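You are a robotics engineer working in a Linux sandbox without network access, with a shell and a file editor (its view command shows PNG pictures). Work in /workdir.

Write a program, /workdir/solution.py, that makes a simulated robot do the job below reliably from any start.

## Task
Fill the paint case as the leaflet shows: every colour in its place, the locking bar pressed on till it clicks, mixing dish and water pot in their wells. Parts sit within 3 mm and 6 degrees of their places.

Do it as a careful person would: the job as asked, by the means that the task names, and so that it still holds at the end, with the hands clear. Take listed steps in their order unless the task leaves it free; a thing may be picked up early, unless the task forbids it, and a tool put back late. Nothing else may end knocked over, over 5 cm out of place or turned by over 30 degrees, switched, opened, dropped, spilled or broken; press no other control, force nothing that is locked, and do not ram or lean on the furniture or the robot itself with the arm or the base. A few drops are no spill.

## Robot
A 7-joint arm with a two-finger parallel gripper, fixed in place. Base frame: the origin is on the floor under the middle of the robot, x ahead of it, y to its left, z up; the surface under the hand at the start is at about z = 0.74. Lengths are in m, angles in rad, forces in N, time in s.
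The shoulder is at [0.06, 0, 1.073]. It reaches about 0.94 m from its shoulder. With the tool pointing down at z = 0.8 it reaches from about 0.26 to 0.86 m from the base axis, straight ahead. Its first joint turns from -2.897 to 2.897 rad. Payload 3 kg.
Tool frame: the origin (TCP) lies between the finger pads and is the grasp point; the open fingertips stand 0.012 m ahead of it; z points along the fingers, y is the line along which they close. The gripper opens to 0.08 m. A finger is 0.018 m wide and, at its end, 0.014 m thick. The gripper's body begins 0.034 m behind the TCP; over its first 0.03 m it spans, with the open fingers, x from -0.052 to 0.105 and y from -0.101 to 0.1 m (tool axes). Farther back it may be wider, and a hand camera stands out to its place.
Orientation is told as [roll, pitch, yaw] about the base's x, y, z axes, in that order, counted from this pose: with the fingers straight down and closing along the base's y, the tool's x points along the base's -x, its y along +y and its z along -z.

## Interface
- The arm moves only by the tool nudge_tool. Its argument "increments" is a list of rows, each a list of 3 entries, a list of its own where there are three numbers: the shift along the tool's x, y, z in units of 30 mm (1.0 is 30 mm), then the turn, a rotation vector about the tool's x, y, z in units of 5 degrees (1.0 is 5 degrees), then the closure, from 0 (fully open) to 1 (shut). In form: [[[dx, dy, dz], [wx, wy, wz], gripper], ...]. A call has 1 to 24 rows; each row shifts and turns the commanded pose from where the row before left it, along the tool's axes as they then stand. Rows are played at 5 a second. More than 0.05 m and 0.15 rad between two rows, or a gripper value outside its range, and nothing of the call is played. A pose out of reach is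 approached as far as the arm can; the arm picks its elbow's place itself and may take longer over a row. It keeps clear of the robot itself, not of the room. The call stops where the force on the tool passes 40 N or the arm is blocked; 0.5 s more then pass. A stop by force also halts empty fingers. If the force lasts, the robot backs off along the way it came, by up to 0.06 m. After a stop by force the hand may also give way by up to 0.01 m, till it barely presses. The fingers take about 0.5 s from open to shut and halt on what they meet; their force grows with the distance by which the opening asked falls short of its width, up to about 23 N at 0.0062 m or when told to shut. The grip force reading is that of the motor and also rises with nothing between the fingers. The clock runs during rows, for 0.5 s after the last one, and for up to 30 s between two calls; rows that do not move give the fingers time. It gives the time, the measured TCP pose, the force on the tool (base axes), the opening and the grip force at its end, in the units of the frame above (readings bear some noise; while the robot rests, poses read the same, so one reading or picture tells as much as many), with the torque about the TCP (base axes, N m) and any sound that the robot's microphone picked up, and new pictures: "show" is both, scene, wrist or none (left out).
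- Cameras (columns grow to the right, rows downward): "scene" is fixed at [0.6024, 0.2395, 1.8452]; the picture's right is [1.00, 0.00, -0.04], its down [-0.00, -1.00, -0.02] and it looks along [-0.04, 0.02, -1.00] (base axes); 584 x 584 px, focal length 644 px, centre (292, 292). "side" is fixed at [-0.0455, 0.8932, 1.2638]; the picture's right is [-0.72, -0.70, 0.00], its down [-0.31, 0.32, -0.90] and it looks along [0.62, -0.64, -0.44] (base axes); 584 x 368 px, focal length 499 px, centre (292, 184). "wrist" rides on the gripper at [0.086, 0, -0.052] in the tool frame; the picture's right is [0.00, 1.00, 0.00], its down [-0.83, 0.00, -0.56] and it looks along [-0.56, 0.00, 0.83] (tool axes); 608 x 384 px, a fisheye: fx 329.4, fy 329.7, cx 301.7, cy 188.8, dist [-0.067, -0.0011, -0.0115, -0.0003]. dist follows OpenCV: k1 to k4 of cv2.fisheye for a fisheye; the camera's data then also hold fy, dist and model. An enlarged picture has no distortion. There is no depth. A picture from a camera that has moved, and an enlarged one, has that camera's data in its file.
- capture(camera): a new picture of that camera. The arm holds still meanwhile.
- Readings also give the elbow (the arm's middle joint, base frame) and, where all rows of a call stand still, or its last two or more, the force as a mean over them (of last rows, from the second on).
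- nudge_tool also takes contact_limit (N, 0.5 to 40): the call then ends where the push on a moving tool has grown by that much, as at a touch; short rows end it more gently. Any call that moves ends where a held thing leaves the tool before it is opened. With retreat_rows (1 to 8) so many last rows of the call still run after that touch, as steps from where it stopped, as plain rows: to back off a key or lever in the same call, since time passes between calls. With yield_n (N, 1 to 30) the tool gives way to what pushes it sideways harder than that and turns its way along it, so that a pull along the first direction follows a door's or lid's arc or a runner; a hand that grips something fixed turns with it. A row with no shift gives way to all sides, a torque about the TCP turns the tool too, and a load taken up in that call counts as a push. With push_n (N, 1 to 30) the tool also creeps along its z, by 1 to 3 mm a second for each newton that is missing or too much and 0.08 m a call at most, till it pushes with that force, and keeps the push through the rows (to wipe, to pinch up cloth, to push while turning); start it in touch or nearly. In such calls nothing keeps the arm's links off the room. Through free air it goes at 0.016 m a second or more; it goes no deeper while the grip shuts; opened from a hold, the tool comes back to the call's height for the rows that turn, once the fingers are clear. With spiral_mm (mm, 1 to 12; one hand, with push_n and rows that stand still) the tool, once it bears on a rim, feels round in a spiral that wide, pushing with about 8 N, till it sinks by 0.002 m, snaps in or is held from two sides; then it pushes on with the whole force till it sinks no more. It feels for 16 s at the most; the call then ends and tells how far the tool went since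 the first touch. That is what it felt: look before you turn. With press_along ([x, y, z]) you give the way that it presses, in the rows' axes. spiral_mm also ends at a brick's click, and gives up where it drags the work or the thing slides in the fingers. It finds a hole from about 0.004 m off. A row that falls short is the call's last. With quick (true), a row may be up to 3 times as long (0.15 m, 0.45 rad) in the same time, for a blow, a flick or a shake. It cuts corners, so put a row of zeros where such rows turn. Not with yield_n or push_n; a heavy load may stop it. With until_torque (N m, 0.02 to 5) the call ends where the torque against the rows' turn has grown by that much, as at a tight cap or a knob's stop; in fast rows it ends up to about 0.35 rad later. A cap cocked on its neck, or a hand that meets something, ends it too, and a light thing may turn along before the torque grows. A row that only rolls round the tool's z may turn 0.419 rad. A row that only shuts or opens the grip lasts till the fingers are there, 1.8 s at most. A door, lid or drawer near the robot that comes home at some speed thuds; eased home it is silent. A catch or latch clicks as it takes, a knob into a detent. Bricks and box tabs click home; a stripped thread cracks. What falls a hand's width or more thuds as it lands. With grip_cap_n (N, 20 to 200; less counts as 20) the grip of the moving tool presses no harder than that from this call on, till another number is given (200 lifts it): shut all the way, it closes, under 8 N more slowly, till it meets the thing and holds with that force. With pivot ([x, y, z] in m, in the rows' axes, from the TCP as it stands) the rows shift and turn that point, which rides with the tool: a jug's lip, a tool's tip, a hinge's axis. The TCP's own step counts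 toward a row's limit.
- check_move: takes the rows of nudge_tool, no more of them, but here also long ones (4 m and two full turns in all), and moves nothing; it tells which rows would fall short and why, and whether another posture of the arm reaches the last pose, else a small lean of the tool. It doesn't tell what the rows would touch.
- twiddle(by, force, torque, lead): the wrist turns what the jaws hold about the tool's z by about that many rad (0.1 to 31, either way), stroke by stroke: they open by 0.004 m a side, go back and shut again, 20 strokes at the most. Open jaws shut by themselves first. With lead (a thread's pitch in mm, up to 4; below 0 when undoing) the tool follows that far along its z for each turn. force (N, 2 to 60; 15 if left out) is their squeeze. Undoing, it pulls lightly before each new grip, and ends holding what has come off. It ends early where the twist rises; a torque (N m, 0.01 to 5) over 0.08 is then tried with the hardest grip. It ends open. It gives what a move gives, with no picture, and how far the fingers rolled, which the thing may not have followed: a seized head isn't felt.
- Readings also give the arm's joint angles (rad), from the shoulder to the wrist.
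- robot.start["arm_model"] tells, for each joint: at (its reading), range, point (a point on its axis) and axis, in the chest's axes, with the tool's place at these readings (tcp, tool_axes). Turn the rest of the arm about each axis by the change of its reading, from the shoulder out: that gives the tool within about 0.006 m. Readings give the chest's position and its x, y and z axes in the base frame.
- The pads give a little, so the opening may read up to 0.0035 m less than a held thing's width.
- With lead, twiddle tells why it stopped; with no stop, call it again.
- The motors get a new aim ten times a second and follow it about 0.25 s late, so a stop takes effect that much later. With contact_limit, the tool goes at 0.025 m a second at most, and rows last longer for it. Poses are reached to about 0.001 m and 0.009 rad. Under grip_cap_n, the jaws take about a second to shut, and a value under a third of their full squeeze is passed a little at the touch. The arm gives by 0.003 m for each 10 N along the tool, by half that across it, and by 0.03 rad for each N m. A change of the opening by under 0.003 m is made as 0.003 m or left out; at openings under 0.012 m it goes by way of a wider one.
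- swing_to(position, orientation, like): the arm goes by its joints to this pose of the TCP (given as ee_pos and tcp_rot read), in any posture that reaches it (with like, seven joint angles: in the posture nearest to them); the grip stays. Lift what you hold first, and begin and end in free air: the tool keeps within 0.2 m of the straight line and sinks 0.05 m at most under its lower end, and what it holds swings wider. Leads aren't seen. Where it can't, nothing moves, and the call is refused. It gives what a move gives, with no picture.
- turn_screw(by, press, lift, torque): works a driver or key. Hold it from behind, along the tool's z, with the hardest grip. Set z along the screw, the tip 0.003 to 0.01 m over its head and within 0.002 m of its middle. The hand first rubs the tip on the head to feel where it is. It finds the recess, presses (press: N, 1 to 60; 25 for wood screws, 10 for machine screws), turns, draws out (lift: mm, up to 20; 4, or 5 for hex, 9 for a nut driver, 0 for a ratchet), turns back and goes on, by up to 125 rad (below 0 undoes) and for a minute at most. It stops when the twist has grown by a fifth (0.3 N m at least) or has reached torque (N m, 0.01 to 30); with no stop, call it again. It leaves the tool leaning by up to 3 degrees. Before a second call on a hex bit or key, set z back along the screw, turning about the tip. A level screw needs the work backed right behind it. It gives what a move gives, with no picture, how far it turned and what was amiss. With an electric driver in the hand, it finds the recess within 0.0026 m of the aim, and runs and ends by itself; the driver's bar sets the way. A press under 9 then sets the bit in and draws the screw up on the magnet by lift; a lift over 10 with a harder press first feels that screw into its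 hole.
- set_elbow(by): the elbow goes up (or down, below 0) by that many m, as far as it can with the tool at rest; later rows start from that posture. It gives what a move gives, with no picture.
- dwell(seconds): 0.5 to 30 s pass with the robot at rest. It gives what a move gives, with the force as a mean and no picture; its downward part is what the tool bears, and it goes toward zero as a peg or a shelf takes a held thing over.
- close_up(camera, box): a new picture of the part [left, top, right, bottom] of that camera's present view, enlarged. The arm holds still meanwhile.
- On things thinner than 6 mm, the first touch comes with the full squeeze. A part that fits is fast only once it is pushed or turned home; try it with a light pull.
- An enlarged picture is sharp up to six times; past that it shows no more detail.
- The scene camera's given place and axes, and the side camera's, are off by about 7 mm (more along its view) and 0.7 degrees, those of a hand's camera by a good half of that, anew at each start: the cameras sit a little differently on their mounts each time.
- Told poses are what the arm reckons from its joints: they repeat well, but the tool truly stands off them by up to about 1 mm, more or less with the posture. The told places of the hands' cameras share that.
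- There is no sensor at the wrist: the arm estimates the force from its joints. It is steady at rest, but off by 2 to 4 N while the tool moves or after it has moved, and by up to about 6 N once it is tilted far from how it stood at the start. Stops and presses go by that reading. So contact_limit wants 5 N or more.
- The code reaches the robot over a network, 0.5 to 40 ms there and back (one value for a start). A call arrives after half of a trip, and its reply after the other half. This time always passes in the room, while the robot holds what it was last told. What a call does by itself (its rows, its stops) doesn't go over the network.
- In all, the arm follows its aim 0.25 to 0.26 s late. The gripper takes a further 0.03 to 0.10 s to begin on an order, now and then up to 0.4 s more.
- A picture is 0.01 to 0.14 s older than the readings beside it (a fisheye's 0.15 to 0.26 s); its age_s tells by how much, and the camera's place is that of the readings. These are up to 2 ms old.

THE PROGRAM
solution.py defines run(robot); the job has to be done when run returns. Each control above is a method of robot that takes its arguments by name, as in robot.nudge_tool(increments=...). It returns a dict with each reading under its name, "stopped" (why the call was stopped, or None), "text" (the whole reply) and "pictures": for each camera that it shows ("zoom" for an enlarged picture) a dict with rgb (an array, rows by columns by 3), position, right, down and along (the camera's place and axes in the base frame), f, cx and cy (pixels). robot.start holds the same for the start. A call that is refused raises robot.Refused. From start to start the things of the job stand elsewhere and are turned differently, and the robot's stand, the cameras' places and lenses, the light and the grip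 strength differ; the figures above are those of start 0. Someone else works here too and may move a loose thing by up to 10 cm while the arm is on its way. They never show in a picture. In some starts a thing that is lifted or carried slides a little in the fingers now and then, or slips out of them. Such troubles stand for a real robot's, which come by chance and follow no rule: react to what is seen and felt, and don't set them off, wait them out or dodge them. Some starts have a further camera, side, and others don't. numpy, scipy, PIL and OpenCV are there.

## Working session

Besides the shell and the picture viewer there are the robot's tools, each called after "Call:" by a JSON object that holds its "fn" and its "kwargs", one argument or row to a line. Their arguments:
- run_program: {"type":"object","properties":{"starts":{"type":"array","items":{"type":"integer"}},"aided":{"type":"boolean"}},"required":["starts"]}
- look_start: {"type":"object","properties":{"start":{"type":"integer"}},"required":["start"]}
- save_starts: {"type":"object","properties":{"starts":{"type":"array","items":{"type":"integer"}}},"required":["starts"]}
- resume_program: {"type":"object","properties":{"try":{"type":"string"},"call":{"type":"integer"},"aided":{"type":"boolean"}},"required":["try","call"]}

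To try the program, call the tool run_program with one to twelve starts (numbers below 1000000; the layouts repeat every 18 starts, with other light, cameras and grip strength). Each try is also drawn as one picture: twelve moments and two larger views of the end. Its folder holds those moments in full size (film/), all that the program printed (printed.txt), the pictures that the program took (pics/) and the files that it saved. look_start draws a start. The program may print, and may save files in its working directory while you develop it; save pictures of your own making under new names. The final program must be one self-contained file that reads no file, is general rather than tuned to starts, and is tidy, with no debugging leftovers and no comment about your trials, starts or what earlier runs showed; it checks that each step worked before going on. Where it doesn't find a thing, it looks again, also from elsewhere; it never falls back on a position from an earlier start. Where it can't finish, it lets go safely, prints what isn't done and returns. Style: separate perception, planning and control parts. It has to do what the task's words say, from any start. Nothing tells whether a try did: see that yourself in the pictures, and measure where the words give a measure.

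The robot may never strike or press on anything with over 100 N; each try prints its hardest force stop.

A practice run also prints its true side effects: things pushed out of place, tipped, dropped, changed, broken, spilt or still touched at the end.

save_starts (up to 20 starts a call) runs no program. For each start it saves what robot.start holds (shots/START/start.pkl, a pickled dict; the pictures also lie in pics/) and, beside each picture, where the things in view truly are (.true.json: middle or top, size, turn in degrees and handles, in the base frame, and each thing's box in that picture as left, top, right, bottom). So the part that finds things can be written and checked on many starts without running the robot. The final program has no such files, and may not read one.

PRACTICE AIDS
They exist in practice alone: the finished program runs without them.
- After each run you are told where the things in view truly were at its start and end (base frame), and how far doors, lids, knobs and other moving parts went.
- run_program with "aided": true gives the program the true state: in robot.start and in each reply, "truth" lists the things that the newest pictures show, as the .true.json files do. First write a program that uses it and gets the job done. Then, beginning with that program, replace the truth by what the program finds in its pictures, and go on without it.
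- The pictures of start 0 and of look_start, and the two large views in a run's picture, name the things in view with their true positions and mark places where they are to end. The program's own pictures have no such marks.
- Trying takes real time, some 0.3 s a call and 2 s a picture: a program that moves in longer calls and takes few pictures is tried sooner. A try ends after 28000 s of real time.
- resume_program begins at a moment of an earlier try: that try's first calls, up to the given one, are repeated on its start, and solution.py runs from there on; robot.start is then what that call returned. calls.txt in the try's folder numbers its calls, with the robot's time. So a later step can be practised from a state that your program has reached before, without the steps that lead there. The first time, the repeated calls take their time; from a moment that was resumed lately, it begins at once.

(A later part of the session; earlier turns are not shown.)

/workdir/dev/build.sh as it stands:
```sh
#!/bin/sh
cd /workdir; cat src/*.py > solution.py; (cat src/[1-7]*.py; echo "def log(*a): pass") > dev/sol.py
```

```bash
cd /workdir && cat src/4_world.py src/5_planning.py
```

```text
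# ---------------------------------------------------------------------- the world model

WORK_AREA = (0.56, 0.36)    # half sizes, round the case, of the patch that is searched


class World:
    """What is known of the things on the table."""

    def __init__(self):
        self.case = Thing('case', CASE)
        self.trays = [Thing('tray', TRAY, [TRAY_COLOUR]) for _ in range(2)]
        self.parts = leaflet_parts()
        self.leaflet = Solid()
        self.seated = set()
        self.refuted = defaultdict(list)    # for each part, the poses where a close look found nothing
        self.bare_table = np.empty((0, 3))
        self.table = None   # its height

    def seat(self, part):
        return self.case.pose @ part.seat

    def move_case(self, frame):
        self.case.pose = frame
        for part in self.seated:
            part.pose = self.seat(part)

    def follow_case(self, view):
        """Fit the case to a survey, searching for it if it has been moved. Gives whether it is seen."""
        guess = pose([*self.case.position[:2], self.table + CASE_SIZE[2]], heading(self.case.pose))
        frame, backing = refine(CASE, guess, [view], self.blockers(self.case), doubt_of(3, 0, 2), mm(5, 3, 2))
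        if backing < 0.8:
            contents = sum((part.shape.solid.at(part.seat) for part in self.seated), Solid()).grown(MM)
            frame, backing = max((frame, backing), find_case(view, guess, (0.35, 0.35), contents), key=by_support)
        if backing > LIKELY:
            self.move_case(pose([*frame[:2, 3], guess[2, 3]], heading(frame)))
        return backing > LIKELY

    def solid(self, *left_out):
        """All that the hand could run into."""
        table = Solid.box([0, 0, self.table - 0.05], [4, 4, 0.1])
        things = [self.case] + self.trays + self.parts
        return sum((thing.solid for thing in things if thing not in left_out), table + self.leaflet)

    def blockers(self, *left_out):
        """All that could hide an edge, with margins that keep edges on a support in sight."""
        supports = [thing.solid.grown(-MM) for thing in [self.case] + self.trays if thing not in left_out]
        parts = [part.solid.grown(0.7 * MM) for part in self.parts if part not in left_out]
        return sum(supports + parts, Solid())

    def ground(self, position):
        """The height of the table, tray, case or well floor under a position."""
        wells = apply(self.case.pose, np.array(PAN_WELLS + [DISH_WELL, POT_WELL]))
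        if np.linalg.norm((wells - position)[:, :2], axis=1).min() < 3 * MM:
            return self.table + CASE_SIZE[2] - WELL_DEPTH
        for thing in [self.case] + self.trays:
            if thing.pose is not None:
                if beyond_rectangle(apply(inv(thing.pose), position[None]), 0, thing.shape.size)[0] < 0:
                    return self.table + thing.shape.size[2]
        return self.table

    def on_table(self, points):
        trays = [tray.solid.skin(1.0) for tray in self.trays if tray.pose is not None]
        sides = ConvexHull(np.vstack([self.bare_table, *trays])[:, :2]).equations
        return (points[..., :2] @ sides[:, :2].T + sides[:, 2]).max(-1) < 15 * MM

    def laid_flat(self, shape, frame):
        """The shape at rest on what lies under it."""
        rest = settled(shape, frame)
        ground = self.table if shape is TRAY else self.ground(frame[:3, 3])
        rest[2, 3] = ground + np.abs(rest[2, :3]) @ shape.size / 2
        return rest

    def fit_near(self, thing, guess, views, doubt):
        """The pose of a loose thing near the guess, and its support. Lying flat is preferred."""
        shape = thing.shape
        blockers = self.blockers(thing).near(guess[:3, 3], shape.size[0] / 2 + 0.1)
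        free, free_support = refine(shape, search(shape, guess, views, doubt), views, blockers, doubt)
        flat = self.laid_flat(shape, free)
        flat, flat_support = refine(shape, flat, views, blockers, level_doubt(flat, 3, 5), mm(3, 2, 1.5, 1, 1))
        one_level = len({self.ground(corner) for corner in apply(flat, shape.corners)}) == 1
        favour = 0.2 if one_level and not (shape is POT and tumbled(flat)) else 0.04
        return (flat, flat_support) if flat_support + favour > free_support else (free, free_support)

    def fit(self, thing, guess, views):
        """The same, but a part that fits badly is also tried in the ways in which it may have fallen."""
        shape = thing.shape
        fits = [self.fit_near(thing, guess, views, shape.doubt)]
        if fits[0][1] < 0.75:
            ray = guess[:3, 3] - np.mean([view.frame[:3, 3] for view in views], 0)
            for yaw, (pitch, roll) in itertools.product(range(0, 180, 30), shape.tumbles):
                start = pose(ORIGIN, yaw * DEG, pitch * DEG, roll * DEG)
                height = self.ground(guess[:3, 3]) + np.abs(start[2, :3]) @ shape.size / 2
                start[:3, 3] = guess[:3, 3] + ray * (height - guess[2, 3]) / ray[2]
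                frame, backing = self.fit_near(thing, start, views, doubt_of(*[shape.size[0] / 8 / MM] * 2, 12, 12))
                fits.append((frame, backing - 0.1 * tumbled(frame)))
        return max(fits, key=by_support)

    def colour_match(self, thing, frame, views):
        points = apply(frame, grid(np.linspace(-0.35, 0.35, 6), (-0.25, 0, 0.25), [0.25]) * thing.shape.size)
        blockers = self.blockers(thing, self.case)
        values = np.concatenate([likeness(view.colours_at(points, blockers), thing.colours, view.light)
                                 for view in views])
        return values.mean() if len(values) else 0.0

    def still_there(self, thing, views):
        """Check a thing against a survey, and follow it if it has shifted a little."""
        views = sharpest(views, thing.position)
        frame, backing = refine(thing.shape, thing.pose, views, self.blockers(thing),
                                level_doubt(thing.pose, 2, 4))
        colour = self.colour_match(thing, frame, views)
        if thing in self.seated:
            return colour > 0.2
        thing.pose = frame
        return convincing(backing, colour)

    def find(self, thing, views):
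        """Search the whole work area for a thing."""
        shape = thing.shape
        height = self.table + (3 * MM if shape is TRAY else 12 * MM + shape.size[2] / 2)
        frame = pose([*self.case.position[:2], height], heading(self.case.pose))
        chart = Chart(views, frame, WORK_AREA, 4 * MM if shape is TRAY else 2 * MM)
        image = chart.likeness(thing.colours)
        if shape is not TRAY:
            image *= self.on_table(chart.points)
        for other in self.trays if shape is TRAY else self.parts:
            if other.pose is not None:
                local = apply(inv(other.pose), chart.points)
                image[beyond_rectangle(local, 0, other.shape.size) < 0] = 0
        found = []
        blobs = [blob for blob in blob_candidates(chart, shape, image, 3) if blob[0] > 0.12]
        for k, (strength, guess) in enumerate(blobs + blobs[:1]):
            near, guess = sharpest(views, guess[:3, 3]), self.laid_flat(shape, guess)
            if k < len(blobs):
                frame, backing = self.fit_near(thing, guess, near, shape.doubt)
            elif not found:
                frame, backing = self.fit(thing, guess, near)
            else:
                break
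            colour = self.colour_match(thing, frame, near)
            refuted = any(gap(frame, spot)[0] < 8 * MM for spot in self.refuted[thing])
            if convincing(backing, colour) and not refuted:
                found.append((backing + strength + colour, frame))
        thing.pose = max(found, key=lambda entry: entry[0])[1] if found else None
        if shape is TRAY and found and thing.pose[:3, 1] @ self.case.pose[:3, 1] < 0:
            thing.pose = thing.pose @ pose(yaw=np.pi)

    def chart_table(self, view):
        """Note where the table is bare, and where the leaflet stands behind the case."""
        frame = raised(self.case.pose, -CASE_SIZE[2])
        view.gauge_light(apply(frame, grid(np.linspace(-0.13, 0.13, 14), mm(-130, -110, 110, 130), [0])))
        chart = Chart([view], frame, WORK_AREA, 4 * MM)
        bare = chart.likeness([TABLE_COLOUR]) > 0.3
        self.bare_table = chart.points[cv2.blur(bare.astype(np.float32), (15, 15)) > 0.9]

        paper = (chart.likeness([PAPER_COLOUR]) > 0.3) & (chart.local[..., 1] > 0.13)
        paper = cv2.morphologyEx(paper.astype(np.uint8), cv2.MORPH_CLOSE, np.ones((3, 3)))
        count, labels, stats, _ = cv2.connectedComponentsWithStats(paper)
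        if count > 1 and stats[1:, cv2.CC_STAT_WIDTH].max() * chart.cell > 0.2:
            sheet = labels == 1 + stats[1:, cv2.CC_STAT_WIDTH].argmax()
            columns = np.flatnonzero(sheet.any(0))
            x, y, _ = chart.local[sheet.argmax(0)[columns], columns].T
            slope, offset, _, _ = theilslopes(y, x, method='joint')
            foot = chart.frame @ pose([x.mean(), offset + slope * x.mean(), 0], np.arctan(slope), 0, -20 * DEG)
            self.leaflet = Solid.box([0, 0.05, 0.15], [max(np.ptp(x), 0.46), 0.1, 0.32]).at(foot)

    def update(self, views):
        """Bring trays and parts up to date with views of the whole table."""
        for view in views:
            view.gauge_light(self.bare_table)
        things = self.trays + sorted(self.parts, key=lambda part: -part.shape.size.prod())
        for thing in things:
            in_sight = thing.pose is not None and views[0].shows(thing.position[None])[0]
            if in_sight and not self.still_there(thing, views):
                thing.pose = None
                self.seated.discard(thing)
        for thing in things:
            if thing.pose is None:
                self.find(thing, views)


def sharpest(views, position):
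    """The most enlarged view that has the position well inside it, as a list of one."""
    def merit(view):
        pixel = view.project(position)
        return bool(view.frames(pixel, 45)), round(view.focal / 700), -np.abs(pixel - len(view.rgb) / 2).max()

    return [max(views, key=merit)]


# ======================================================================================
# Planning
# ======================================================================================

SHOULDER = np.array([0.06, 0, 1.073])
FLANGE = 0.207                  # from the wrist to the TCP, along the tool
WRIST_OFFSET, ARM_LENGTH = 0.088, 0.702
BODY_ROOM = 0.29                # the wrist keeps this far from the shoulder's axis
FINGERS_DOWN = pose(pitch=np.pi)
WRIST_TURNS = (-1.9, 3.5)       # the range of the tool's yaw, counted from the arm's bearing
BODY_SKIN = HAND_BODY.skin(14 * MM)
RELEASE_GAP = 4 * MM
WIDEST = 0.08


def tool_pose(position, yaw, lean=0.0, roll=0.0):
    """A positive lean raises the camera's side of the hand."""
    return pose(position, yaw, lean, roll) @ FINGERS_DOWN


def bearing(position):
    return np.arctan2(position[1], position[0] - SHOULDER[0])


def attitude(tool):
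    """Yaw, lean and roll of the tool; the yaw is on the branch that the wrist can turn through."""
    roll, lean, yaw = Rotation.from_matrix((tool @ FINGERS_DOWN)[:3, :3]).as_euler('xyz')
    middle = bearing(tool[:3, 3]) + np.mean(WRIST_TURNS)
    return np.array([middle + wrap(yaw - middle), lean, roll])


def flange_offset(tool):
    return tool[:3, 3] - FLANGE * tool[:3, 2] - SHOULDER


def reachable(tool, slack=0.0):
    flange = flange_offset(tool)
    axial = flange @ tool[:3, 2]
    stretch = np.hypot(np.sqrt(flange @ flange - axial ** 2) - WRIST_OFFSET, axial)
    turn = attitude(tool)[0] - bearing(tool[:3, 3])
    return (stretch < ARM_LENGTH + slack and np.hypot(*flange[:2]) > BODY_ROOM - 4 * slack
            and WRIST_TURNS[0] - 10 * slack < turn < WRIST_TURNS[1] + 10 * slack)


def between(start, end, shift, turn):
    """Poses at most this shift and turn apart, on the way that curves round the robot's body."""
    first, last = (np.r_[bearing(tool[:3, 3]), np.hypot(*(tool[:3, 3] - SHOULDER)[:2]),
                         tool[2, 3] - SHOULDER[2], attitude(tool)] for tool in (start, end))
    change = last - first
    length = np.linalg.norm(change[:3] * [max(first[1], last[1]), 1, 1])
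    count = int(max(length / shift, np.abs(change[3:]).sum() / turn)) + 1
    return [tool_pose(SHOULDER + spoke(angle) * radius + UP * height, *angles)
            for angle, radius, height, *angles in np.linspace(first, last, count + 1)[1:]]


def hand_skin(opening):
    return np.vstack([fingers(opening).skin(5 * MM), BODY_SKIN])


def clearance(obstacles, frame, skin):
    return obstacles.near(frame[:3, 3], 0.22).distance(apply(frame, skin)).min()


def turned(frame, shape):
    """All poses in which the shape looks as it does at this one."""
    return [frame @ pose(yaw=2 * np.pi * k / shape.turns) for k in range(shape.turns)]


@dataclass
class Grip:
    """A way to take a shape."""
    axis: int           # the axis of the shape along which the fingers close
    width: float
    tips: tuple         # heights of the fingertips over the shape's middle, the best one first
    shifts: tuple       # offsets along the other axis
    seats: bool = True  # whether the fingers have room at the seat


GRIPS = {
    PAN: [Grip(1, 26 * MM, mm(0, -3.5, 3), mm(0, -4, 4, -8, 8)),
          Grip(0, 34 * MM, mm(-3.5, 0), mm(0, -4, 4), seats=False)],
    BAR: [Grip(1, 12 * MM, mm(-1), mm(0, -15, 15, -28, 28))],
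    DISH: [Grip(1, 50 * MM, mm(0, -3.5, 2), mm(0, -15, 15, -30, 30))],
    POT: [Grip(1, 50 * MM, mm(3, 10), mm(0))]}
TUMBLED_GRIPS = GRIPS | {
    PAN: [Grip(axis, PAN.size[axis], mm(-2, 2, 7), mm(0, -4, 4), seats=False) for axis in range(3)],
    POT: [Grip(1, 48 * MM, mm(-7, -3), mm(0, -6, 6), seats=False)]}
LEANS, ROLLS = np.array([0, 7, 14, 21, 28, 35, 40, -7]) * DEG, np.array([0, -7, 7]) * DEG
WIDE_LEANS, WIDE_ROLLS = np.arange(-28, 50, 7) * DEG, np.array([0, -10, 10, -22, 22]) * DEG


@dataclass
class Grasp:
    part: Thing
    grip: Grip
    frame: np.ndarray   # the part's pose, turned so that the grip's axis lies along the tool's y
    tool: np.ndarray
    opening: float
    direct: bool        # whether the part can go to its seat in this grasp

    def hold(self):
        """The part's pose in the tool's frame, once the pads have centred and squared it."""
        hold = inv(self.tool) @ self.frame
        axis = hold[:3, self.grip.axis]
        square, _ = Rotation.align_vectors([AXES[1]], [axis * np.sign(axis[1])])
        hold[:3, :3] = square.as_matrix() @ hold[:3, :3]
        hold[1, 3] = 0
        return hold


def closing_lines(part, grip):
    """The part's frames, and the directions in which the fingers may close on them."""
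    frame = part.pose
    if part.shape is POT and tumbled(frame):
        frame = frame @ pose(yaw=np.arctan2(frame[2, 1], frame[2, 0]))
        return [(frame, frame[:3, 1] * side) for side in (1, -1)]
    frames = turned(frame, part.shape)[:part.shape.turns // 2]
    return [(frame, frame[:3, grip.axis] * side) for frame in frames for side in (1, -1)
            if abs(frame[2, grip.axis]) < np.sin(42 * DEG)]


def grasp_options(part):
    """(cost, grip, frame, tool) for all ways to take a part where it lies."""
    grips, leans, rolls = (TUMBLED_GRIPS, WIDE_LEANS, WIDE_ROLLS) if tumbled(part.pose) else (GRIPS, LEANS, ROLLS)
    top = rotate(part.pose, part.shape.corners)[:, 2].max()
    for grip in grips[part.shape]:
        tips = [(0.3 * rank ** 3, tip) for rank, tip in enumerate(grip.tips) if tip < top - 4.5 * MM]
        for (frame, closing), lean, roll, shift, (cost, tip) in itertools.product(
                closing_lines(part, grip), leans, rolls, grip.shifts, tips):
            yaw = np.arctan2(-closing[0], closing[1])
            tool = tool_pose(frame[:3, 3] + spoke(yaw) * shift, yaw, lean, roll)
            tool[:2, 3] -= 9 * MM * tool[:2, 2]
            tool[2, 3] += tip + FINGERTIP * np.cos(lean) + 9 * MM * abs(np.sin(lean))
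            askew = np.arccos(min(tool[:3, 1] @ closing, 1))
            cost += (abs(lean) / 0.25 + askew / 0.07 + abs(roll) / 0.3
                     + (abs(shift) / (0.12 * part.shape.size[0])) ** 1.5)
            if askew < 30 * DEG:
                yield cost, grip, frame, tool


def plan_grasp(world, part, now, to_seat=True):
    """The best grasp of a part with the tool at now, or None.

    Direct grasps are preferred, and for a fallen part those in which it can be stood up.
    """
    obstacles = world.solid(part).near(part.position, 0.3)
    yaw_now = attitude(now)[0]
    options = [(cost + 0.15 * abs(attitude(tool)[0] - yaw_now), grip, frame, tool)
               for cost, grip, frame, tool in grasp_options(part)
               if reachable(tool) and reachable(raised(tool, 0.04))]
    least = 10 if tilt(part.pose) > 135 * DEG else 0     # it takes two goes to turn a part over
    best, lowest = None, np.inf
    for cost, grip, frame, tool in sorted(options, key=lambda option: option[0]):
        if cost + least >= lowest:
            break
        span = np.ptp(rotate(frame, part.shape.corners) @ tool[:3, 1]) - part.shape.size[grip.axis] + grip.width
        for side_gap, extra in ((6 * MM, 0), (3 * MM, 0.5)):
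            grasp = Grasp(part, grip, frame, tool, min(span + 2 * side_gap, WIDEST), False)
            room = clearance(obstacles, tool, hand_skin(grasp.opening))
            total = cost + extra + max(0, 3.4 * MM - room) / MM
            if room < MM or total >= lowest or clearance(part.solid, tool, BODY_SKIN) < 3 * MM:
                continue
            if tumbled(frame):
                stances = ways_to_stand(part.shape, grasp.hold(), grip)
                total += 10 * stances[0].quarters + 5 * stances[0].cost if stances else 30
            elif to_seat:
                square = grip.seats and abs(tool[:3, 1] @ frame[:3, grip.axis]) > np.cos(8 * DEG)
                grasp.direct = square and plan_seating(world, part, grasp.hold(), grip, tool) is not None
                total += 0 if grasp.direct else 3
            if total < lowest:
                best, lowest = grasp, total
    return best


def plan_seating(world, part, hold, grip, now):
    """The tool's pose that seats the held part, or None if the hand has no room for it."""
    obstacles, skin = world.solid(part), hand_skin(grip.width + 2 * RELEASE_GAP)
    if part.shape is BAR and abs(inv(hold)[0, 3]) > 18 * MM:
        return None
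    tools = [seat @ inv(hold) for seat in turned(world.seat(part), part.shape)]
    for tool in sorted(tools, key=lambda tool: abs(attitude(tool)[0] - attitude(now)[0])):
        if reachable(tool) and tilt(tool @ FINGERS_DOWN) < (15 if part.shape is BAR else 30) * DEG:
            for short in mm(0, 1, 2):
                if clearance(obstacles, raised(tool, short), skin) > 0.3 * MM:
                    return tool if part.shape is BAR else raised(tool, short)
    return None


@dataclass(order=True)
class Stance:
    """A way to hold a part on level ground before letting it go."""
    quarters: int   # how many quarter turns from upright it then comes to rest, at worst
    cost: float
    lean: float
    roll: float
    height: float   # of the tool over the ground


def ways_to_stand(shape, hold, grip):
    """The stances for a held part, the best first."""
    def rest(lean, roll=0.0):
        return settled(shape, tool_pose(ORIGIN, 0, lean, roll) @ hold)

    skin, body = hand_skin(grip.width + 2 * RELEASE_GAP), apply(hold, shape.solid.skin(12 * MM))
    tools = [rest(lean) @ inv(hold) for lean in WIDE_LEANS[::5]]
    flat_on_a_face = {tuple(attitude(tool)[1:].round(3)) for tool in tools if tool[2, 2] < -0.5}
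    stances = []
    for lean, roll in flat_on_a_face | {(lean, 0.0) for lean in WIDE_LEANS}:
        tool = tool_pose(ORIGIN, 0, lean, roll)
        part_depth, hand_depth = (-apply(tool, points)[:, 2].min() for points in (body, skin))
        drop = max(0, hand_depth + 2 * MM - part_depth)
        if drop < 6 * MM and WIDE_LEANS[0] <= lean <= WIDE_LEANS[-1] and abs(roll) < 25 * DEG:
            quarters = max(round(tilt(rest(lean + slip, roll)) / (np.pi / 2)) for slip in (-7 * DEG, 7 * DEG))
            cost = gap(tool @ hold, rest(lean, roll))[1] + 0.1 * abs(lean) + 10 * DEG * drop / MM
            stances.append(Stance(quarters, cost, lean, roll, part_depth + drop))
    return sorted(stances)


def plan_set_down(world, part, hold, grip, now):
    """The tool's pose that stands the held part on free table before the case, or None."""
    obstacles, skin = world.solid(part), hand_skin(grip.width + 2 * RELEASE_GAP)
    others = sum((thing.solid for thing in [world.case] + world.trays + world.parts if thing is not part),
                 world.leaflet)
    body = part.shape.solid.skin(8 * MM)
    bare = cKDTree(world.bare_table[:, :2])
    spots = grid(np.arange(-0.3, 0.31, 0.02), np.arange(-0.32, -0.1, 0.02), [0])
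    for stance in ways_to_stand(part.shape, hold, grip)[:8]:
        # An upright part is laid as it will lie in the case; any other needs room for a leaning hand.
        across = np.pi / 2 if grip.axis == 0 and not stance.quarters else 0
        yaws = sorted(heading(world.case.pose) + across + np.arange(4) * np.pi / 2, key=lambda yaw: (
            round(abs(np.sin(yaw - heading(world.case.pose) - across))),
            abs(attitude(tool_pose(world.case.position, yaw))[0] - attitude(now)[0])))
        best = -0.21 if stance.quarters else -0.15
        nearest_first = spots[np.argsort(np.hypot(spots[:, 0], 2 * (spots[:, 1] - best)))]
        for spot, yaw in itertools.product(apply(world.case.pose, nearest_first), yaws):
            tool = tool_pose(UP * (world.table + stance.height), yaw, stance.lean, stance.roll)
            tool[:2, 3] = spot[:2] - (tool @ hold)[:2, 3]
            points = apply(tool @ hold, body)
            if (reachable(tool) and bare.query(points[:, :2])[0].max() < 25 * MM
                    and others.distance(points).min() > 35 * MM and clearance(obstacles, tool, skin) > MM):
                return tool
    return None


def plan_looks(world, part, opening):
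    """Tool poses from which the wrist camera sees a part from all sides, its broad faces first."""
    broad = part.pose[:3, 2 if part.shape is PAN and abs(part.pose[2, 2]) < 0.7 else 0]
    obstacles, skin = world.solid(), hand_skin(opening)
    for turn in np.array([0, 180, 90, 270, 45, 225, 135, 315]) * DEG:
        tools = (tool_pose(part.position + UP * height, np.arctan2(broad[1], broad[0]) + turn, lean)
                 for height, lean in ((0.06, -12 * DEG), (0.09, 0), (0.09, 25 * DEG)))
        yield from itertools.islice(
            (tool for tool in tools if reachable(tool) and clearance(obstacles, tool, skin) > 12 * MM), 1)


def in_line(first, second):
    """Whether one pose lies almost straight over the other."""
    return np.hypot(*(first - second)[:2, 3]) < 5 * MM and gap(first, second)[1] < 5 * DEG


def plan_route(world, start, goal, skin, lift, *held):
    """Waypoints up from start, across, and down to goal, no higher than the way needs, or None."""
    if in_line(start, goal):
        return [goal]
    obstacles = world.solid(*held)
    front = apply(world.case.pose, mm(0, -120, 0)[None])[0]
    for extra in mm(0, 12, 25, 45, 80, 140):
        first, last = (raised(end, max(0, world.table + lift + extra - end[2, 3])) for end in (start, goal))
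        middle = np.r_[front[:2], min(first[2, 3], last[2, 3])]
        for turning_place in (None, last[:3, 3], first[:3, 3], middle):
            turn = [] if turning_place is None else [tool_pose(turning_place, *attitude(end))
                                                     for end in (start, goal)]
            way = [first, *turn, last]
            steps = [step for a, b in zip(way, way[1:]) for step in between(a, b, 0.02, 0.12)]
            if (all(reachable(step, 5 * MM) for step in steps)
                    and all(clearance(obstacles, step, skin) > 7 * MM for step in steps)):
                return way + [goal]
    return None


def in_the_way(world, part):
    """The loose parts that lie where a part, or the hand that seats it, has to go."""
    grip = GRIPS[part.shape][0]
    tool = world.seat(part) @ tool_pose(UP * (grip.tips[0] + FINGERTIP), 0)
    space = np.vstack([apply(world.seat(part), part.shape.solid.skin(6 * MM)),
                       apply(tool, hand_skin(grip.width + 2 * RELEASE_GAP))])
    return [other for other in world.parts
            if other is not part and other not in world.seated and other.solid.distance(space).min() < 2 * MM]


def plan_step(world, part, now):
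    """The grasp that brings the job on: of the part itself, or of a part that is in its way."""
    blocking = in_the_way(world, part)
    grasp = None if blocking else plan_grasp(world, part, now)
    if grasp:
        return grasp
    loose = [other for other in world.parts
             if other is not part and other.pose is not None and other not in world.seated]
    crowding = sorted((other.solid.distance(part.position[None])[0], k) for k, other in enumerate(loose))
    for other in blocking + [loose[k] for distance, k in crowding if distance < 0.1]:
        grasp = plan_grasp(world, other, now, to_seat=False)
        if grasp:
            return grasp
    return None
```

```bash
cd /workdir && cat src/6_control.py src/8_dev.py
```

```text
# ======================================================================================
# Control
# ======================================================================================

class Trouble(Exception):
    """A step did not go as planned."""


class Arm:
    """Moves the tool by rows.

    Rows are steps from the last aim. In free air that is set to the measured pose after each move,
    so that errors do not add up.
    """

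    def __init__(self, robot):
        self.robot = robot
        self.reading = robot.start
        self.aim = self.tool
        self.closure = float(np.clip(1 - self.opening / WIDEST, 0, 1))
        self.sounds = []

    @property
    def tool(self):
        return tool_pose(self.reading['ee_pos'], *self.reading['tcp_rot'][::-1])

    @property
    def opening(self):
        return self.reading['gripper_width']

    @property
    def upward_force(self):
        return self.reading['wrist_force'][2]

    @property
    def solid(self):
        """The hand and the arm's links, generously."""
        tool, elbow = self.tool, np.array(self.reading['elbow'])
        joints = [apply(tool, mm(0, 0, -120)[None])[0], apply(tool, mm(0, 0, -330)[None])[0], elbow, SHOULDER]
        links = (Solid.box(point, [0.15] * 3) for ends in zip(joints, joints[1:])
                 for point in np.linspace(*ends, 5))
        return sum(links, (HAND_BODY + fingers(self.opening)).grown(10 * MM).at(tool))

    def holds(self, width):
        return self.closure == 1 and self.opening > width - 5 * MM

    def _order(self, control, **arguments):
        try:
            self.reading = control(**arguments)
        except self.robot.Refused as refusal:
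            self.aim = self.tool
            raise Trouble(f'the robot refused a move ({refusal})') from refusal
        if self.reading.get('heard'):
            self.sounds.append(str(self.reading['heard']))

    def _play(self, aims, **options):
        """Go through these commanded poses. Gives the reason if the robot stopped on the way."""
        for first in range(0, len(aims), 24):
            rows = []
            for aim in aims[first:first + 24]:
                step = step_between(self.aim, aim)
                rows.append([(step[:3] / 0.03).tolist(), (step[3:] / (5 * DEG)).tolist(), self.closure])
                self.aim = aim
            self._order(self.robot.nudge_tool, increments=rows, **options)
            stopped = self.reading['stopped'] or ('out of reach' in self.reading['text'] and 'out of reach')
            if stopped or 'push_n' in options:
                self.aim = self.tool
                return stopped
        return None

    def travel(self, waypoints, stride=0.045):
        """Go through free air and come to rest."""
        aims = [self.aim]
        for waypoint in waypoints:
            if gap(aims[-1], waypoint).max() > 0.2 * MM:
                aims += between(aims[-1], waypoint, stride, 3 * stride)
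        stopped = self._play(aims[1:] + aims[-1:] * 2)
        self.aim = self.tool
        distance, angle = gap(self.tool, waypoints[-1])
        log('      go', step_between(waypoints[-1], self.tool), attitude(self.tool) / DEG, np.round(self.reading.get('joint_angles', self.reading.get('joint angles', [0])), 2).tolist())
        if stopped or distance > 8 * MM or angle > 3 * DEG:
            log('SHORT', list(self.reading), self.reading['text'])
        if stopped or distance > 8 * MM or angle > 3 * DEG:
            raise Trouble(f'the arm did not arrive ({stopped or "it fell short"})')

    def raise_elbow(self):
        """Over many moves the elbow tends to swing out; bring it back over the arm."""
        sideways = unit(np.cross(UP, flange_offset(self.tool)))
        if abs((self.reading['elbow'] - SHOULDER) @ sideways) > 0.04:
            with suppress(Trouble):
                self._order(self.robot.set_elbow, by=0.3)
                self.aim = self.tool
                log('      elbow', self.reading['joint angles'], self.reading['text'][-200:] if self.reading['stopped'] else '')

    def swing(self, goal):
        """Go by the joints, and so get out of a cramped posture into the one of the start."""
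        angles, joints = attitude(goal), list(self.robot.start['joint angles'])
        joints[0] = float(bearing(goal[:3, 3]))
        joints[6] = float(joints[0] - angles[0])
        self._order(self.robot.swing_to, position=goal[:3, 3].tolist(),
                    orientation=wrap(angles[::-1]).tolist(), like=joints)
        self.aim = self.tool
        log('SWING', self.reading['text'])

    def move(self, target, **options):
        """A short, slow, straight move. Gives the reason if the robot stopped on the way."""
        aims = between(self.aim, target, 8 * MM, 0.05)
        return self._play(aims + aims[-1:], **options)

    def settle(self, target):
        """Move in free air, then correct until the readings agree with the target."""
        for _ in range(4):
            stopped = self.move(target)
            self.aim = self.tool
            if stopped:
                raise Trouble(f'the arm did not arrive ({stopped})')
            if (gap(self.tool, target) < (0.45 * MM, 0.005)).all():
                return

    def height_over(self, target):
        return self.tool[2, 3] - target[2, 3]

    def open_to(self, opening):
        """Set the fingers; a change too small for the gripper goes by way of a wider opening."""
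        change = abs(opening - self.opening)
        for width in [] if change < MM else [opening] if change > 3.5 * MM else [opening + 8 * MM, opening]:
            self.closure = float(np.clip(1 - width / WIDEST, 0, 1))
            self._play([self.aim] * 2)

    def shut(self):
        self.closure = 1.0
        self._play([self.aim] * 3)

    def feel_for_hole(self):
        """Bear lightly on a rim and feel round until the held part sinks in."""
        self._play([self.aim] * 3, push_n=6, spiral_mm=4, press_along=(-self.aim[2, :3]).tolist())


class Eyes:
    """Takes enlarged pictures of chosen points with the scene camera and the wrist camera."""

    def __init__(self, robot, arm):
        self.robot, self.arm = robot, arm
        self.scene = Camera('scene', 8 * MM, 0.8 * DEG)
        self.wrist = Camera('wrist', 4 * MM, 0.5 * DEG)
        self.lenses = robot.start['pictures']
        self.mount = inv(arm.tool) @ told_frame(self.lenses['wrist'])

    def _box(self, camera, frame, points):
        lens = self.lenses[camera.name]
        size = np.array(lens['rgb'].shape[1::-1])
        if points is None:
            return [0, 0, *size.tolist()]
        local = apply(inv(frame @ camera.correction), points)
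        angle = np.arctan2(np.hypot(local[:, 0], local[:, 1]), local[:, 2])
        radius = angle if lens.get('model') == 'fisheye' else np.tan(angle)
        pixels = lens['f'] * radius[:, None] * unit(local[:, :2]) + [lens['cx'], lens['cy']]
        half = np.clip(np.ptp(pixels, axis=0).max() / 2, 60, size.min() / 2)
        middle = np.clip((pixels.min(0) + pixels.max(0)) / 2, half, size - half)
        return np.r_[middle - half, middle + half].round().astype(int).tolist()

    def _picture(self, camera, frame, points):
        box = self._box(camera, frame, points)
        return self.robot.close_up(camera=camera.name, box=box)['pictures']['zoom']

    def from_above(self, points=None):
        picture = self._picture(self.scene, told_frame(self.lenses['scene']), points)
        return View(self.scene, picture, self.arm.solid)

    def from_hand(self, points=None):
        tool = self.arm.tool
        picture = self._picture(self.wrist, tool @ self.mount, points)
        return View(self.wrist, picture, fingers(self.arm.opening).grown(1.5 * MM).at(tool))


def surroundings(frame, size, margin):
    """The corners of a level patch round a thing."""
    frame = pose(frame[:3, 3]) if tumbled(frame) else frame
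    return apply(frame, grid((-1, 1), (-1, 1), [0]) * (size / 2 + margin))


def log(*items):
    def show(x):
        if isinstance(x, np.ndarray) and x.shape == (6,):
            return '[%.1f %.1f %.1f | %.1f %.1f %.1f]' % (*x[:3] / MM, *x[3:] / DEG)
        if isinstance(x, np.ndarray):
            return str(x.round(1))
        return '%.4g' % x if isinstance(x, (float, np.floating)) else str(x)
    with open('log.txt', 'a') as f:
        print(*map(show, items), file=f)


_print = print


def print(*a, **k):
    if k:
        _print(*a, **k)
    else:
        log('>>', *a)
        if 'seated' not in a[0]:
            _print(*a)


_pic = Eyes._picture
_count = itertools.count()


def _logged(self, camera, frame, points):
    import pickle
    p = _pic(self, camera, frame, points)
    n = next(_count)
    j = _jobs[0]
    w = j.world
    state = dict(pic={k: v for k, v in p.items() if k != 'rgb'}, jpg=cv2.imencode('.png', p['rgb'][..., ::-1], [cv2.IMWRITE_PNG_COMPRESSION, 1])[1], cam=camera.name, corr=camera.correction, tool=self.arm.tool,
                 opening=self.arm.opening, table=w.table, case=w.case.pose, parts=[q.pose for q in w.parts], trays=[q.pose for q in w.trays],
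                 seated=[q in w.seated for q in w.parts], hold=j.hold if j.grasp else None, held=j.grasp.part.name if j.grasp else None,
                 leaflet=(w.leaflet.frames, w.leaflet.halves), truth=self.arm.reading.get('truth'), clock=self.arm.reading['clock'])
    with open('views.pkl', 'ab') as f:
        pickle.dump(state, f)
    if camera.name == 'wrist':
        log('  pic', n)
    return p


Eyes._picture = _logged
_jobs = []
_init = Job.__init__
Job.__init__ = lambda self, robot: (_init(self, robot), _jobs.append(self))[0]


_run = run
STATE = {'scene': [[0.9999902498150233, -5.5801799748952016e-05, -0.00441555897334781, -0.003822575724919877], [0.00011691949046965027, 0.9999041826684727, 0.013842391842665561, -0.0065179929042478305], [0.0044143634558921115, -0.013842773141689798, 0.9998944399420502, -0.005534433812145807], [0.0, 0.0, 0.0, 1.0]], 'wrist': [[0.9999572425325597, -0.006437033072284241, 0.006639104751889658, 0.0028318942095485436], [0.006447780570002013, 0.9999779349217417, -0.0015986855133527523, 0.0003171148053900354], [-0.006628667468002106, 0.0016414246482304102, 0.9999766829745198, -0.0011960101531115408], [0.0, 0.0, 0.0, 1.0]], 'table': 0.7415877282191264, 'seated': [True, True, True, True, True, True, True, True, True, True, True, True, True, True, False], 'case': [[0.6908468159195931, 0.723001159704298, 0.0, 0.59917337337852], [-0.723001159704298, 0.6908468159195931, -0.0, 0.40561291037780434], [-0.0, 0.0, 1.0, 0.7545877282191265], [0.0, 0.0, 0.0, 1.0]]}


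def _set_up(self, place):
    w = self.world
    self.eyes.scene.correction, self.eyes.wrist.correction = np.array(STATE['scene']), np.array(STATE['wrist'])
    w.table = STATE['table']
    w.seated = {p for p, s in zip(w.parts, STATE['seated']) if s}
    w.move_case(np.array(STATE['case']))


if STATE:
    Job.set_up = _set_up


def run(robot):
    if 'wrist' not in robot.start.get('pictures', {}):
        robot.start = robot.nudge_tool(increments=[[[0, 0, 0], [0, 0, 0], 0.0]] * 3, show='both')
    _run(robot)


ONLY = ['pot']
if ONLY:
    Job.left_to_do = lambda self: [p for p in self.world.parts if p not in self.world.seated and any(o in p.name for o in ONLY)]
    TRIES_PER_PART = 6

_truth = {}
_zoom = Eyes._picture


def _with_truth(self, camera, frame, points):
    if not hasattr(self, 'wrapped'):
        self.wrapped = real = self.robot

        class Spy:
            def close_up(_, **k):
                r = real.close_up(**k)
                _truth.update({t['name']: t for t in r.get('truth') or []})
                return r
        self.robot = Spy()
    p = _zoom(self, camera, frame, points)
    j = _jobs[0]
    if _truth and camera.name == 'wrist' and j.world.table:
        q = j.left_to_do()[0]
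        t, c = _truth.get(q.name.replace(' pan', ' paint pan')), _truth['paint case']
        if t:
            log('    TRUE', apply(inv(pose([*c['centre'][:2], .753], c['yaw'] * DEG) @ q.seat), np.array([t['centre']]))[0] / MM, t['yaw'] - c['yaw'], t['tilt'], t['foot_top_z'])
    return p


Eyes._picture = _with_truth


DROP = 0.0
if DROP:
    _rng = np.random.default_rng()
    _order = Arm._order

    def _dropping(self, control, **k):
        j = _jobs[0] if _jobs else None
        rows = k.get('increments')
        if j and j.grasp and rows and len(k) == 1 and self.closure == 1 and len(rows) > 7 and self.opening > 0.005 \
                and sum(np.hypot(*r[0][:2]) for r in rows) > 2 and _rng.random() < DROP * (1 if j.grasp.part.shape is PAN else 1.3):
            at = int(_rng.integers(max(1, len(rows) - 9), len(rows) - 3))
            rows = [r if i < at else [r[0], r[1], float(1 - (self.opening + 0.008) / 0.08)] for i, r in enumerate(rows)][:at + 4]
            _order(self, control, increments=rows)
            _order(self, control, increments=[[[0, 0, 0], [0, 0, 0], 1.0]] * 3)
            self.reading['stopped'] = 'DROPPED ' + j.grasp.part.name
            return
        _order(self, control, **k)
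    Arm._order = _dropping
```

```bash
cd /workdir && cat src/7_job.py; cat dev/state.py dev/cyc.sh dev/sum.py; ls runs
```

```text
# ======================================================================================
# The job
# ======================================================================================

PARKING_PLACES = [(0.33, -0.15, 1.05), (0.25, 0.3, 1.05)]
SWING_HEIGHT = 1.0
CASE_HEIGHT = 0.74 + CASE_SIZE[2]   # roughly, until it is measured
CALIBRATION_VIEWS = [               # the tool's position, yaw and lean in the case's frame
    (mm(0, -10, 160), 90, 0), (mm(60, -20, 100), 0, 0), (mm(-60, -20, 100), 180, 0),
    (mm(0, -60, 120), 258, 25), (mm(0, -60, 85), 90, 22)]
HIGH_LOOK, LOW_LOOK, HOVER = 90 * MM, 40 * MM, 32 * MM
TRIES_PER_PART = 14


class Job:
    def __init__(self, robot):
        self.arm = Arm(robot)
        self.eyes = Eyes(robot, self.arm)
        self.world = World()
        self.grasp = None   # set while the fingers hold a part
        self.hold = None    # that part's pose in the tool's frame

    # ------------------------------------------------------------------ getting about

    def go(self, goal):
        """Travel to a pose, clear of all that is known; a held part is carried low."""
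        if self.grasp:
            part = self.grasp.part
            body = apply(self.hold, part.shape.solid.skin(8 * MM))
            skin = np.vstack([hand_skin(self.arm.opening), body])
            lift = self.arm.tool[2, 3] - apply(self.arm.tool, body)[:, 2].min() + 36 * MM
            route = plan_route(self.world, self.arm.aim, goal, skin, lift, part)
        else:
            route = plan_route(self.world, self.arm.aim, goal, hand_skin(self.arm.opening), 0.1)
        if route is None:
            raise Trouble('there is no free way for the arm')
        self.arm.travel(route, 0.03 if self.grasp else 0.045)
        self.arm.raise_elbow()

    def park(self, place):
        """Take the arm out of the scene camera's way."""
        now = self.arm.aim
        turn = np.clip(attitude(now)[0] - bearing(now[:3, 3]), -0.5, 2.1)
        goal = tool_pose(place, turn + bearing(place))
        try:
            if self.world.table is None:
                self.arm.travel([raised(now, max(0, 0.9 - now[2, 3])), goal])
                self.arm.raise_elbow()
            else:
                self.go(goal)
        except Trouble:
            with suppress(Trouble):
                self.arm.travel([raised(self.arm.aim, max(0, SWING_HEIGHT - self.arm.aim[2, 3]))])
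            if self.arm.tool[2, 3] < SWING_HEIGHT - 0.05:
                raise
            self.arm.swing(goal)

    # ------------------------------------------------------------------ looking

    def set_up(self, place):
        """Find the case, and calibrate both cameras on it."""
        world, eyes = self.world, self.eyes
        self.park(place)
        rough, backing = find_case(eyes.from_above(), pose([0.6, 0, CASE_HEIGHT]), (0.45, 0.75))
        if backing < LIKELY:
            raise Trouble('the case is not in sight')
        above = eyes.from_above(surroundings(rough, CASE_SIZE, 0.02))
        seen, _ = refine(CASE, rough, [above], Solid(), doubt_of(5, 0, 3), mm(4, 3, 2, 1))
        rough = pose([*seen[:2, 3], CASE_HEIGHT], heading(seen))

        views, sightings = [], []
        eyes.wrist.correction = np.eye(4)
        for position, yaw, lean in CALIBRATION_VIEWS:
            tool = rough @ tool_pose(position, yaw * DEG, lean * DEG)
            if reachable(tool):
                self.arm.travel([tool])
                self.arm.raise_elbow()
                view = eyes.from_hand(surroundings(rough, CASE_SIZE, 0.02))
                frame, backing = max((find_case(view, raised(rough, height), (0.19, 0.14))
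                                      for height in mm(0, -12, 12)), key=by_support)
                log('sighting', frame[:3, 3] / MM, backing)
                if backing > SURE:
                    views.append(view)
                    sightings.append(frame)
        if len(views) < 3:
            raise Trouble('the wrist camera does not see the case')
        case = reconcile(eyes.wrist, views, sightings)
        case, backing = calibrate(eyes.wrist, case, views, Solid(), doubt_of(20, 20, 5))
        log('calibration', backing)
        if backing < SURE:
            raise Trouble('the views of the case do not agree')
        eyes.scene.correction = inv(above.told) @ case @ inv(seen) @ above.frame
        calibrate(eyes.scene, case, [above], Solid(), doubt_of(0))
        world.table = case[2, 3] - CASE_SIZE[2]
        world.move_case(case)

    def survey(self, place=PARKING_PLACES[0]):
        """Bring the whole world model up to date with the scene camera."""
        world, eyes = self.world, self.eyes
        self.park(place)
        wide = eyes.from_above()
        if not world.follow_case(wide):
            raise Trouble('the case is not in sight')
        world.chart_table(wide)
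        zones = [world.case.pose @ pose(mm(x, -25, 0)) for x in (-290, 0, 290)]
        world.update([wide] + [eyes.from_above(surroundings(zone, mm(300, 380, 0), 0)) for zone in zones])

    def hunt(self, part):
        """Look for a missing part with the arm parked elsewhere, then with the wrist camera."""
        self.survey(PARKING_PLACES[1])
        for x in (0, -0.25, 0.25):
            tool = self.world.case.pose @ tool_pose([x, -0.2, 0.2], np.pi / 2)
            if part.pose is None and reachable(tool):
                self.go(tool)
                view = self.eyes.from_hand(surroundings(self.world.case.pose @ pose([x, 0, 0]), CASE_SIZE, 0.1))
                view.gauge_light(self.world.bare_table)
                self.world.find(part, [view])
        if part.pose is None:
            self.world.refuted.clear()
            raise Trouble('it is not in sight')

    def measure_hold(self, view):
        """Fit the held part's pose in the tool's frame. Gives whether it was seen."""
        tool = self.arm.tool
        square = self.arm.opening < self.grasp.grip.width + MM
        frame, backing = fit_held(self.grasp.part.shape, tool, self.hold, view, square)
        log('hold', step_between(tool @ self.hold, frame), backing, self.arm.opening)
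        if backing > LIKELY:
            self.hold = inv(tool) @ frame
        return backing > LIKELY

    def look_at_held(self, margin):
        self.check_hold()
        part = self.grasp.part
        part.pose = self.arm.tool @ self.hold
        return self.eyes.from_hand(surroundings(part.pose, part.shape.size, margin))

    def check_hold(self):
        if not self.arm.holds(self.grasp.grip.width):
            raise Trouble('it is not in the fingers')

    def measure_case(self, view):
        case = self.world.case
        blockers = self.world.blockers(case)
        frame, backing = refine(CASE, case.pose, [view], blockers, doubt_of(3, 1, 1.5), mm(4, 3, 2, 1, 1))
        if backing < SURE + 0.1:
            guess = search(CASE, case.pose, [view], doubt_of(4, 0, 2))
            shifted = refine(CASE, guess, [view], blockers, doubt_of(3, 1, 1.5), mm(3, 2, 1, 1))
            frame, backing = max((frame, backing), shifted, key=by_support)
        log('case', step_between(case.pose, frame), backing)
        if backing < SURE:
            raise Trouble('the case is not where it was')
        self.world.move_case(frame)

    # ------------------------------------------------------------------ handling

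    def measure_loose(self, part, views):
        """Fit a part that lies under the hand to the wrist camera's views; the last one counts most."""
        world = self.world
        frame, _ = world.fit(part, part.pose, views)
        frame, backing = refine(part.shape, frame, views[-1:], world.blockers(part), level_doubt(frame, 1, 1))
        log('look', step_between(part.pose, frame), backing, tilt(frame) / DEG)
        if backing < LIKELY:
            if backing < 0.25:
                world.refuted[part].append(part.pose)
            part.pose = None
            raise Trouble('it is not where it was')
        if part.shape is PAN:
            log('rim', *[rim_relief(f, v) for f in (frame, frame @ pose(roll=np.pi)) for v in views])
        part.pose = paint_side_up(frame, views) if part.shape is PAN else frame

    def inspect(self, part):
        """Measure a part that lies awkwardly from two sides."""
        views = []
        self.arm.open_to(0.06)
        for tool in plan_looks(self.world, part, self.arm.opening):
            with suppress(Trouble):
                self.go(tool)
                views.append(self.eyes.from_hand(surroundings(part.pose, part.shape.size, 40 * MM)))
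            if len(views) == 2:
                break
        if views:
            self.measure_loose(part, views)

    def approach(self, grasp, to_seat):
        """Come down over a part, measuring it twice. Gives the grasp that suits the measurement."""
        part, views = grasp.part, []
        for height, margin in ((HIGH_LOOK, 60 * MM), (LOW_LOOK, 30 * MM)):
            self.arm.open_to(grasp.opening)
            self.go(raised(grasp.tool, height))
            views.append(self.eyes.from_hand(surroundings(part.pose, part.shape.size, margin)))
            self.measure_loose(part, views)
            grasp = plan_grasp(self.world, part, self.arm.aim, to_seat)
            if grasp is None:
                raise Trouble('the fingers have no room')
        return grasp

    def take(self, grasp):
        arm = self.arm
        arm.open_to(grasp.opening)
        if not in_line(arm.aim, grasp.tool):
            self.go(raised(grasp.tool, LOW_LOOK))
        arm.settle(raised(grasp.tool, 0.75 * LOW_LOOK))
        if arm.move(grasp.tool, contact_limit=8) or arm.height_over(grasp.tool) > 2 * MM:
            raise Trouble('the fingers met something on the way down')
        arm.shut()
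        log('took', step_between(grasp.tool, arm.tool), arm.opening, attitude(grasp.tool) / DEG, grasp.direct)
        grasp.tool = arm.tool
        self.grasp, self.hold = grasp, grasp.hold()
        self.world.refuted.clear()
        self.check_hold()
        arm.move(raised(grasp.tool, HOVER))
        self.check_hold()

    def release(self):
        """Open the fingers a little and lift them straight off."""
        arm = self.arm
        if self.grasp:
            self.grasp.part.pose = arm.tool @ self.hold
            arm.open_to(max(arm.opening, self.grasp.grip.width) + 2 * RELEASE_GAP)
            self.grasp = None
        arm.travel([raised(arm.aim, LOW_LOOK)], 0.012)

    def set_down(self):
        """Stand the held part on free table, or failing that on what lies below it."""
        grasp, arm = self.grasp, self.arm
        target = plan_set_down(self.world, grasp.part, self.hold, grasp.grip, arm.aim)
        if target is None:
            target = raised(arm.aim, self.world.table - arm.aim[2, 3] + FINGERTIP)
        else:
            self.go(raised(target, HOVER))
        self.check_hold()
        log('took down', attitude(target) / DEG, tilt(target @ self.hold) / DEG)
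        arm.move(target, contact_limit=6)
        self.release()
        grasp.part.pose = self.world.laid_flat(grasp.part.shape, grasp.part.pose)

    def line_up(self):
        """Bring the held part just over its seat. Gives the tool's pose when seated, or None."""
        world, arm, grasp = self.world, self.arm, self.grasp
        part, low = grasp.part, False
        target = plan_seating(world, part, self.hold, grasp.grip, arm.aim)
        for _ in range(6):
            if target is None:
                break
            if low:
                arm.settle(raised(target, WELL_DEPTH + 3 * MM))
            else:
                self.go(raised(target, HOVER))
            view = self.look_at_held(45 * MM)
            if not self.measure_hold(view):
                break
            part.pose = arm.tool @ self.hold
            self.measure_case(view)
            before, target = target, plan_seating(world, part, self.hold, grasp.grip, arm.aim)
            if target is None:
                break
            shift, turn = gap(before, target)
            if low and shift < 2.5 * MM and turn < 2.5 * DEG:
                arm.settle(raised(target, WELL_DEPTH + 3 * MM))
                return target
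            low = not low and shift < 4 * MM and turn < 4 * DEG
        return None

    def lower_into_seat(self, target):
        """Go down in two steps, and feel for the opening if the part bears on the rim."""
        arm, bar = self.arm, self.grasp.part.shape is BAR
        for height in [WELL_DEPTH / 2] if bar else [WELL_DEPTH / 2, 0]:
            stage = raised(target, height)
            stopped = arm.move(stage)
            self.check_hold()
            log('down', height, step_between(stage, arm.tool), arm.reading['wrist_force'])
            if stopped or arm.height_over(stage) > 1.6 * MM:
                arm.feel_for_hole()
                log('SPIRAL', step_between(stage, arm.tool), arm.reading['text'][:400])
                self.check_hold()
                if arm.height_over(stage) > 2 * MM:
                    return False
                target = raised(arm.tool, -arm.height_over(target))
        return self.press_till_click(target) if bar else True

    def press_till_click(self, target):
        arm = self.arm
        for depth in np.arange(0, 22, 2) * MM:
            stopped = arm.move(raised(target, -depth))
            log('press', depth, step_between(target, arm.tool), arm.reading['wrist_force'], arm.sounds)
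            if stopped or self.bar_clicked() or arm.upward_force > 33:
                break
        arm.move(raised(target, arm.height_over(target)))
        return self.bar_clicked()

    def bar_clicked(self):
        return any('snap' in sound or 'click' in sound for sound in self.arm.sounds)

    def check_seat(self, part):
        """Measure a part under the hand against its seat, and note it if it sits there."""
        world, shape = self.world, part.shape
        view = self.eyes.from_hand(surroundings(part.pose, shape.size, 45 * MM))
        self.measure_case(view)
        seat, blockers = world.seat(part), world.blockers(part)
        level, level_support = refine(shape, seat, [view], blockers, doubt_of(1, 0.3, 2), mm(1.5, 1, 1))
        guess = search(shape, raised(seat, 1.5 * MM), [view], shape.doubt / 2)
        free, free_support = refine(shape, guess, [view], blockers, shape.doubt / 2)
        log('seat', step_between(seat, level), level_support, step_between(seat, free), free_support)
        proud = free_support > level_support + 0.1 and free[2, 3] > seat[2, 3] + 1.3 * MM
        if proud or level_support < LIKELY + 0.1 or gap(seat, level)[0] > 2.5 * MM:
            return False
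        world.seated.add(part)
        part.pose = seat
        return True

    def seat_held(self):
        part = self.grasp.part
        self.arm.sounds.clear()
        for _ in range(3):
            target = self.line_up()
            if target is None:
                return False
            if self.lower_into_seat(target):
                self.release()
                if not self.check_seat(part):
                    raise Trouble('it does not sit in its place')
                return True
        return False

    def advance(self, part):
        """One pick and place toward seating the part."""
        if part.pose is None:
            self.hunt(part)
        if tumbled(part.pose) or plan_grasp(self.world, part, self.arm.aim, to_seat=False) is None:
            self.inspect(part)
        grasp = plan_step(self.world, part, self.arm.aim)
        if grasp is None:
            raise Trouble('the fingers have no room')
        grasp = self.approach(grasp, to_seat=grasp.part is part)
        if grasp.part is part and gap(part.pose, self.world.seat(part))[0] < 4 * MM and not tumbled(part.pose):
            if (part.shape is not BAR or self.bar_clicked()) and self.check_seat(part):
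                return
        self.take(grasp)
        measured = self.measure_hold(self.look_at_held(15 * MM))
        if not (grasp.direct and measured and self.seat_held()):
            self.set_down()
            print(f'{grasp.part.name}: set down on the table')

    def let_go(self):
        """After a trouble: put down what is held, and lift the hand clear."""
        try:
            if self.grasp and self.arm.holds(self.grasp.grip.width):
                self.set_down()
                return
        except Trouble:
            if self.arm.holds(self.grasp.grip.width):
                self.arm.move(raised(self.arm.aim, self.world.table - self.arm.aim[2, 3]), contact_limit=6)
        self.release()

    # ------------------------------------------------------------------ the whole

    def left_to_do(self):
        return [part for part in self.world.parts if part not in self.world.seated]

    def cycle(self, count):
        """Survey, then work on the next part. Gives False once the survey shows all parts seated."""
        if self.world.table is None:
            self.set_up(PARKING_PLACES[count % 2])
        self.survey()
        if not self.left_to_do():
            return False
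        part = self.left_to_do()[0]
        log('==', part.name, self.arm.reading['clock'], [p.name for p in self.world.parts if p.pose is None])
        self.advance(part)
        if part in self.world.seated:
            print(f'{part.name}: seated')
        return True

    def run(self):
        tries = Counter()
        while max(tries.values(), default=0) < TRIES_PER_PART:
            step = next((part.name for part in self.left_to_do()), 'last check')
            try:
                if not self.cycle(tries[step]):
                    return
            except Trouble as trouble:
                print(f'{step}: {trouble}')
                with suppress(Trouble):
                    self.let_go()
            tries[step] += 1
        with suppress(Trouble):
            self.park(PARKING_PLACES[0])


def run(robot):
    job = Job(robot)
    job.run()
    left = [part.name for part in job.left_to_do()]
    print('Not done: ' + ', '.join(left) if left else 'The case is filled and the bar has clicked.')
"""state.py RUN CLOCK 'names' : embed the world state for a resume; no args clears"""
import sys,re,os; sys.path.insert(0,'/workdir/dev')
from rp import *
st=None; only=[]
if len(sys.argv)>1:
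    S=[s for s in states(sys.argv[1]) if s['clock']<=float(sys.argv[2])]; only=sys.argv[3].split(',')
    st=dict({c:[s['corr'] for s in S if s['cam']==c][-1].tolist() for c in('scene','wrist')},table=float(S[-1]['table']),seated=S[-1]['seated'],case=S[-1]['case'].tolist())
p='/workdir/src/8_dev.py'; s=open(p).read()
s=re.sub(r'(?m)^STATE = .*$',lambda m:'STATE = %r'%st,s); s=re.sub(r'(?m)^ONLY = .*$','ONLY = %r'%only,s); open(p,'w').write(s); os.system('sh /workdir/dev/build.sh')
#!/bin/sh
# usage: cyc.sh run 'from-regex' 'to-regex'
grep '^==\|^down\|^SPIRAL\|^hold\|^case\|^took\|^  pic\|^seat\|^look\|^>>\|^SWING\|^press\|^rim' /workdir/runs/$1/log.txt | cut -c1-110 | sed -n "/$2/,/$3/p" | paste -sd'|' | sed 's/|==/\n==/g'
import sys,glob,re
for d in sorted(glob.glob('/workdir/runs/%s*'%sys.argv[1]),key=lambda d:int(d.split('start')[1])):
    L=open(d+'/log.txt').read().split('\n')
    print(d.split('/')[-1],'cycles',sum(l.startswith('==') for l in L),'spirals',sum(l.startswith('SPIRAL') for l in L),'elbow',sum('  elbow' in l for l in L),'calib',[l.split()[1] for l in L if l.startswith('calib')],[l for l in L if l.startswith('>>')][-1][:70])
002_start9
003_start0
004_start0
005_start16
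006_start0
006_start10
006_start3
006_start6
006_start7
006_start8
007_start19
007_start20
007_start22
007_start23
007_start27
007_start29
007_start30
007_start31
007_start32
007_start33
007_start34
007_start35
008_start7
009_start7
010_start3
010_start7
011_start0
011_start1
011_start2
011_start3
011_start4
011_start5
012_start0
012_start1
012_start2
012_start3
012_start4
012_start5
013_start4
013_start5
014_start0
014_start4
014_start5
014_start6
014_start8
014_start9
015_start10
015_start11
015_start12
015_start13
015_start14
015_start15
015_start16
015_start17
015_start7
015_start8
016_start1
016_start2
016_start3
016_start9
017_start3
018_start9
019_start9
```

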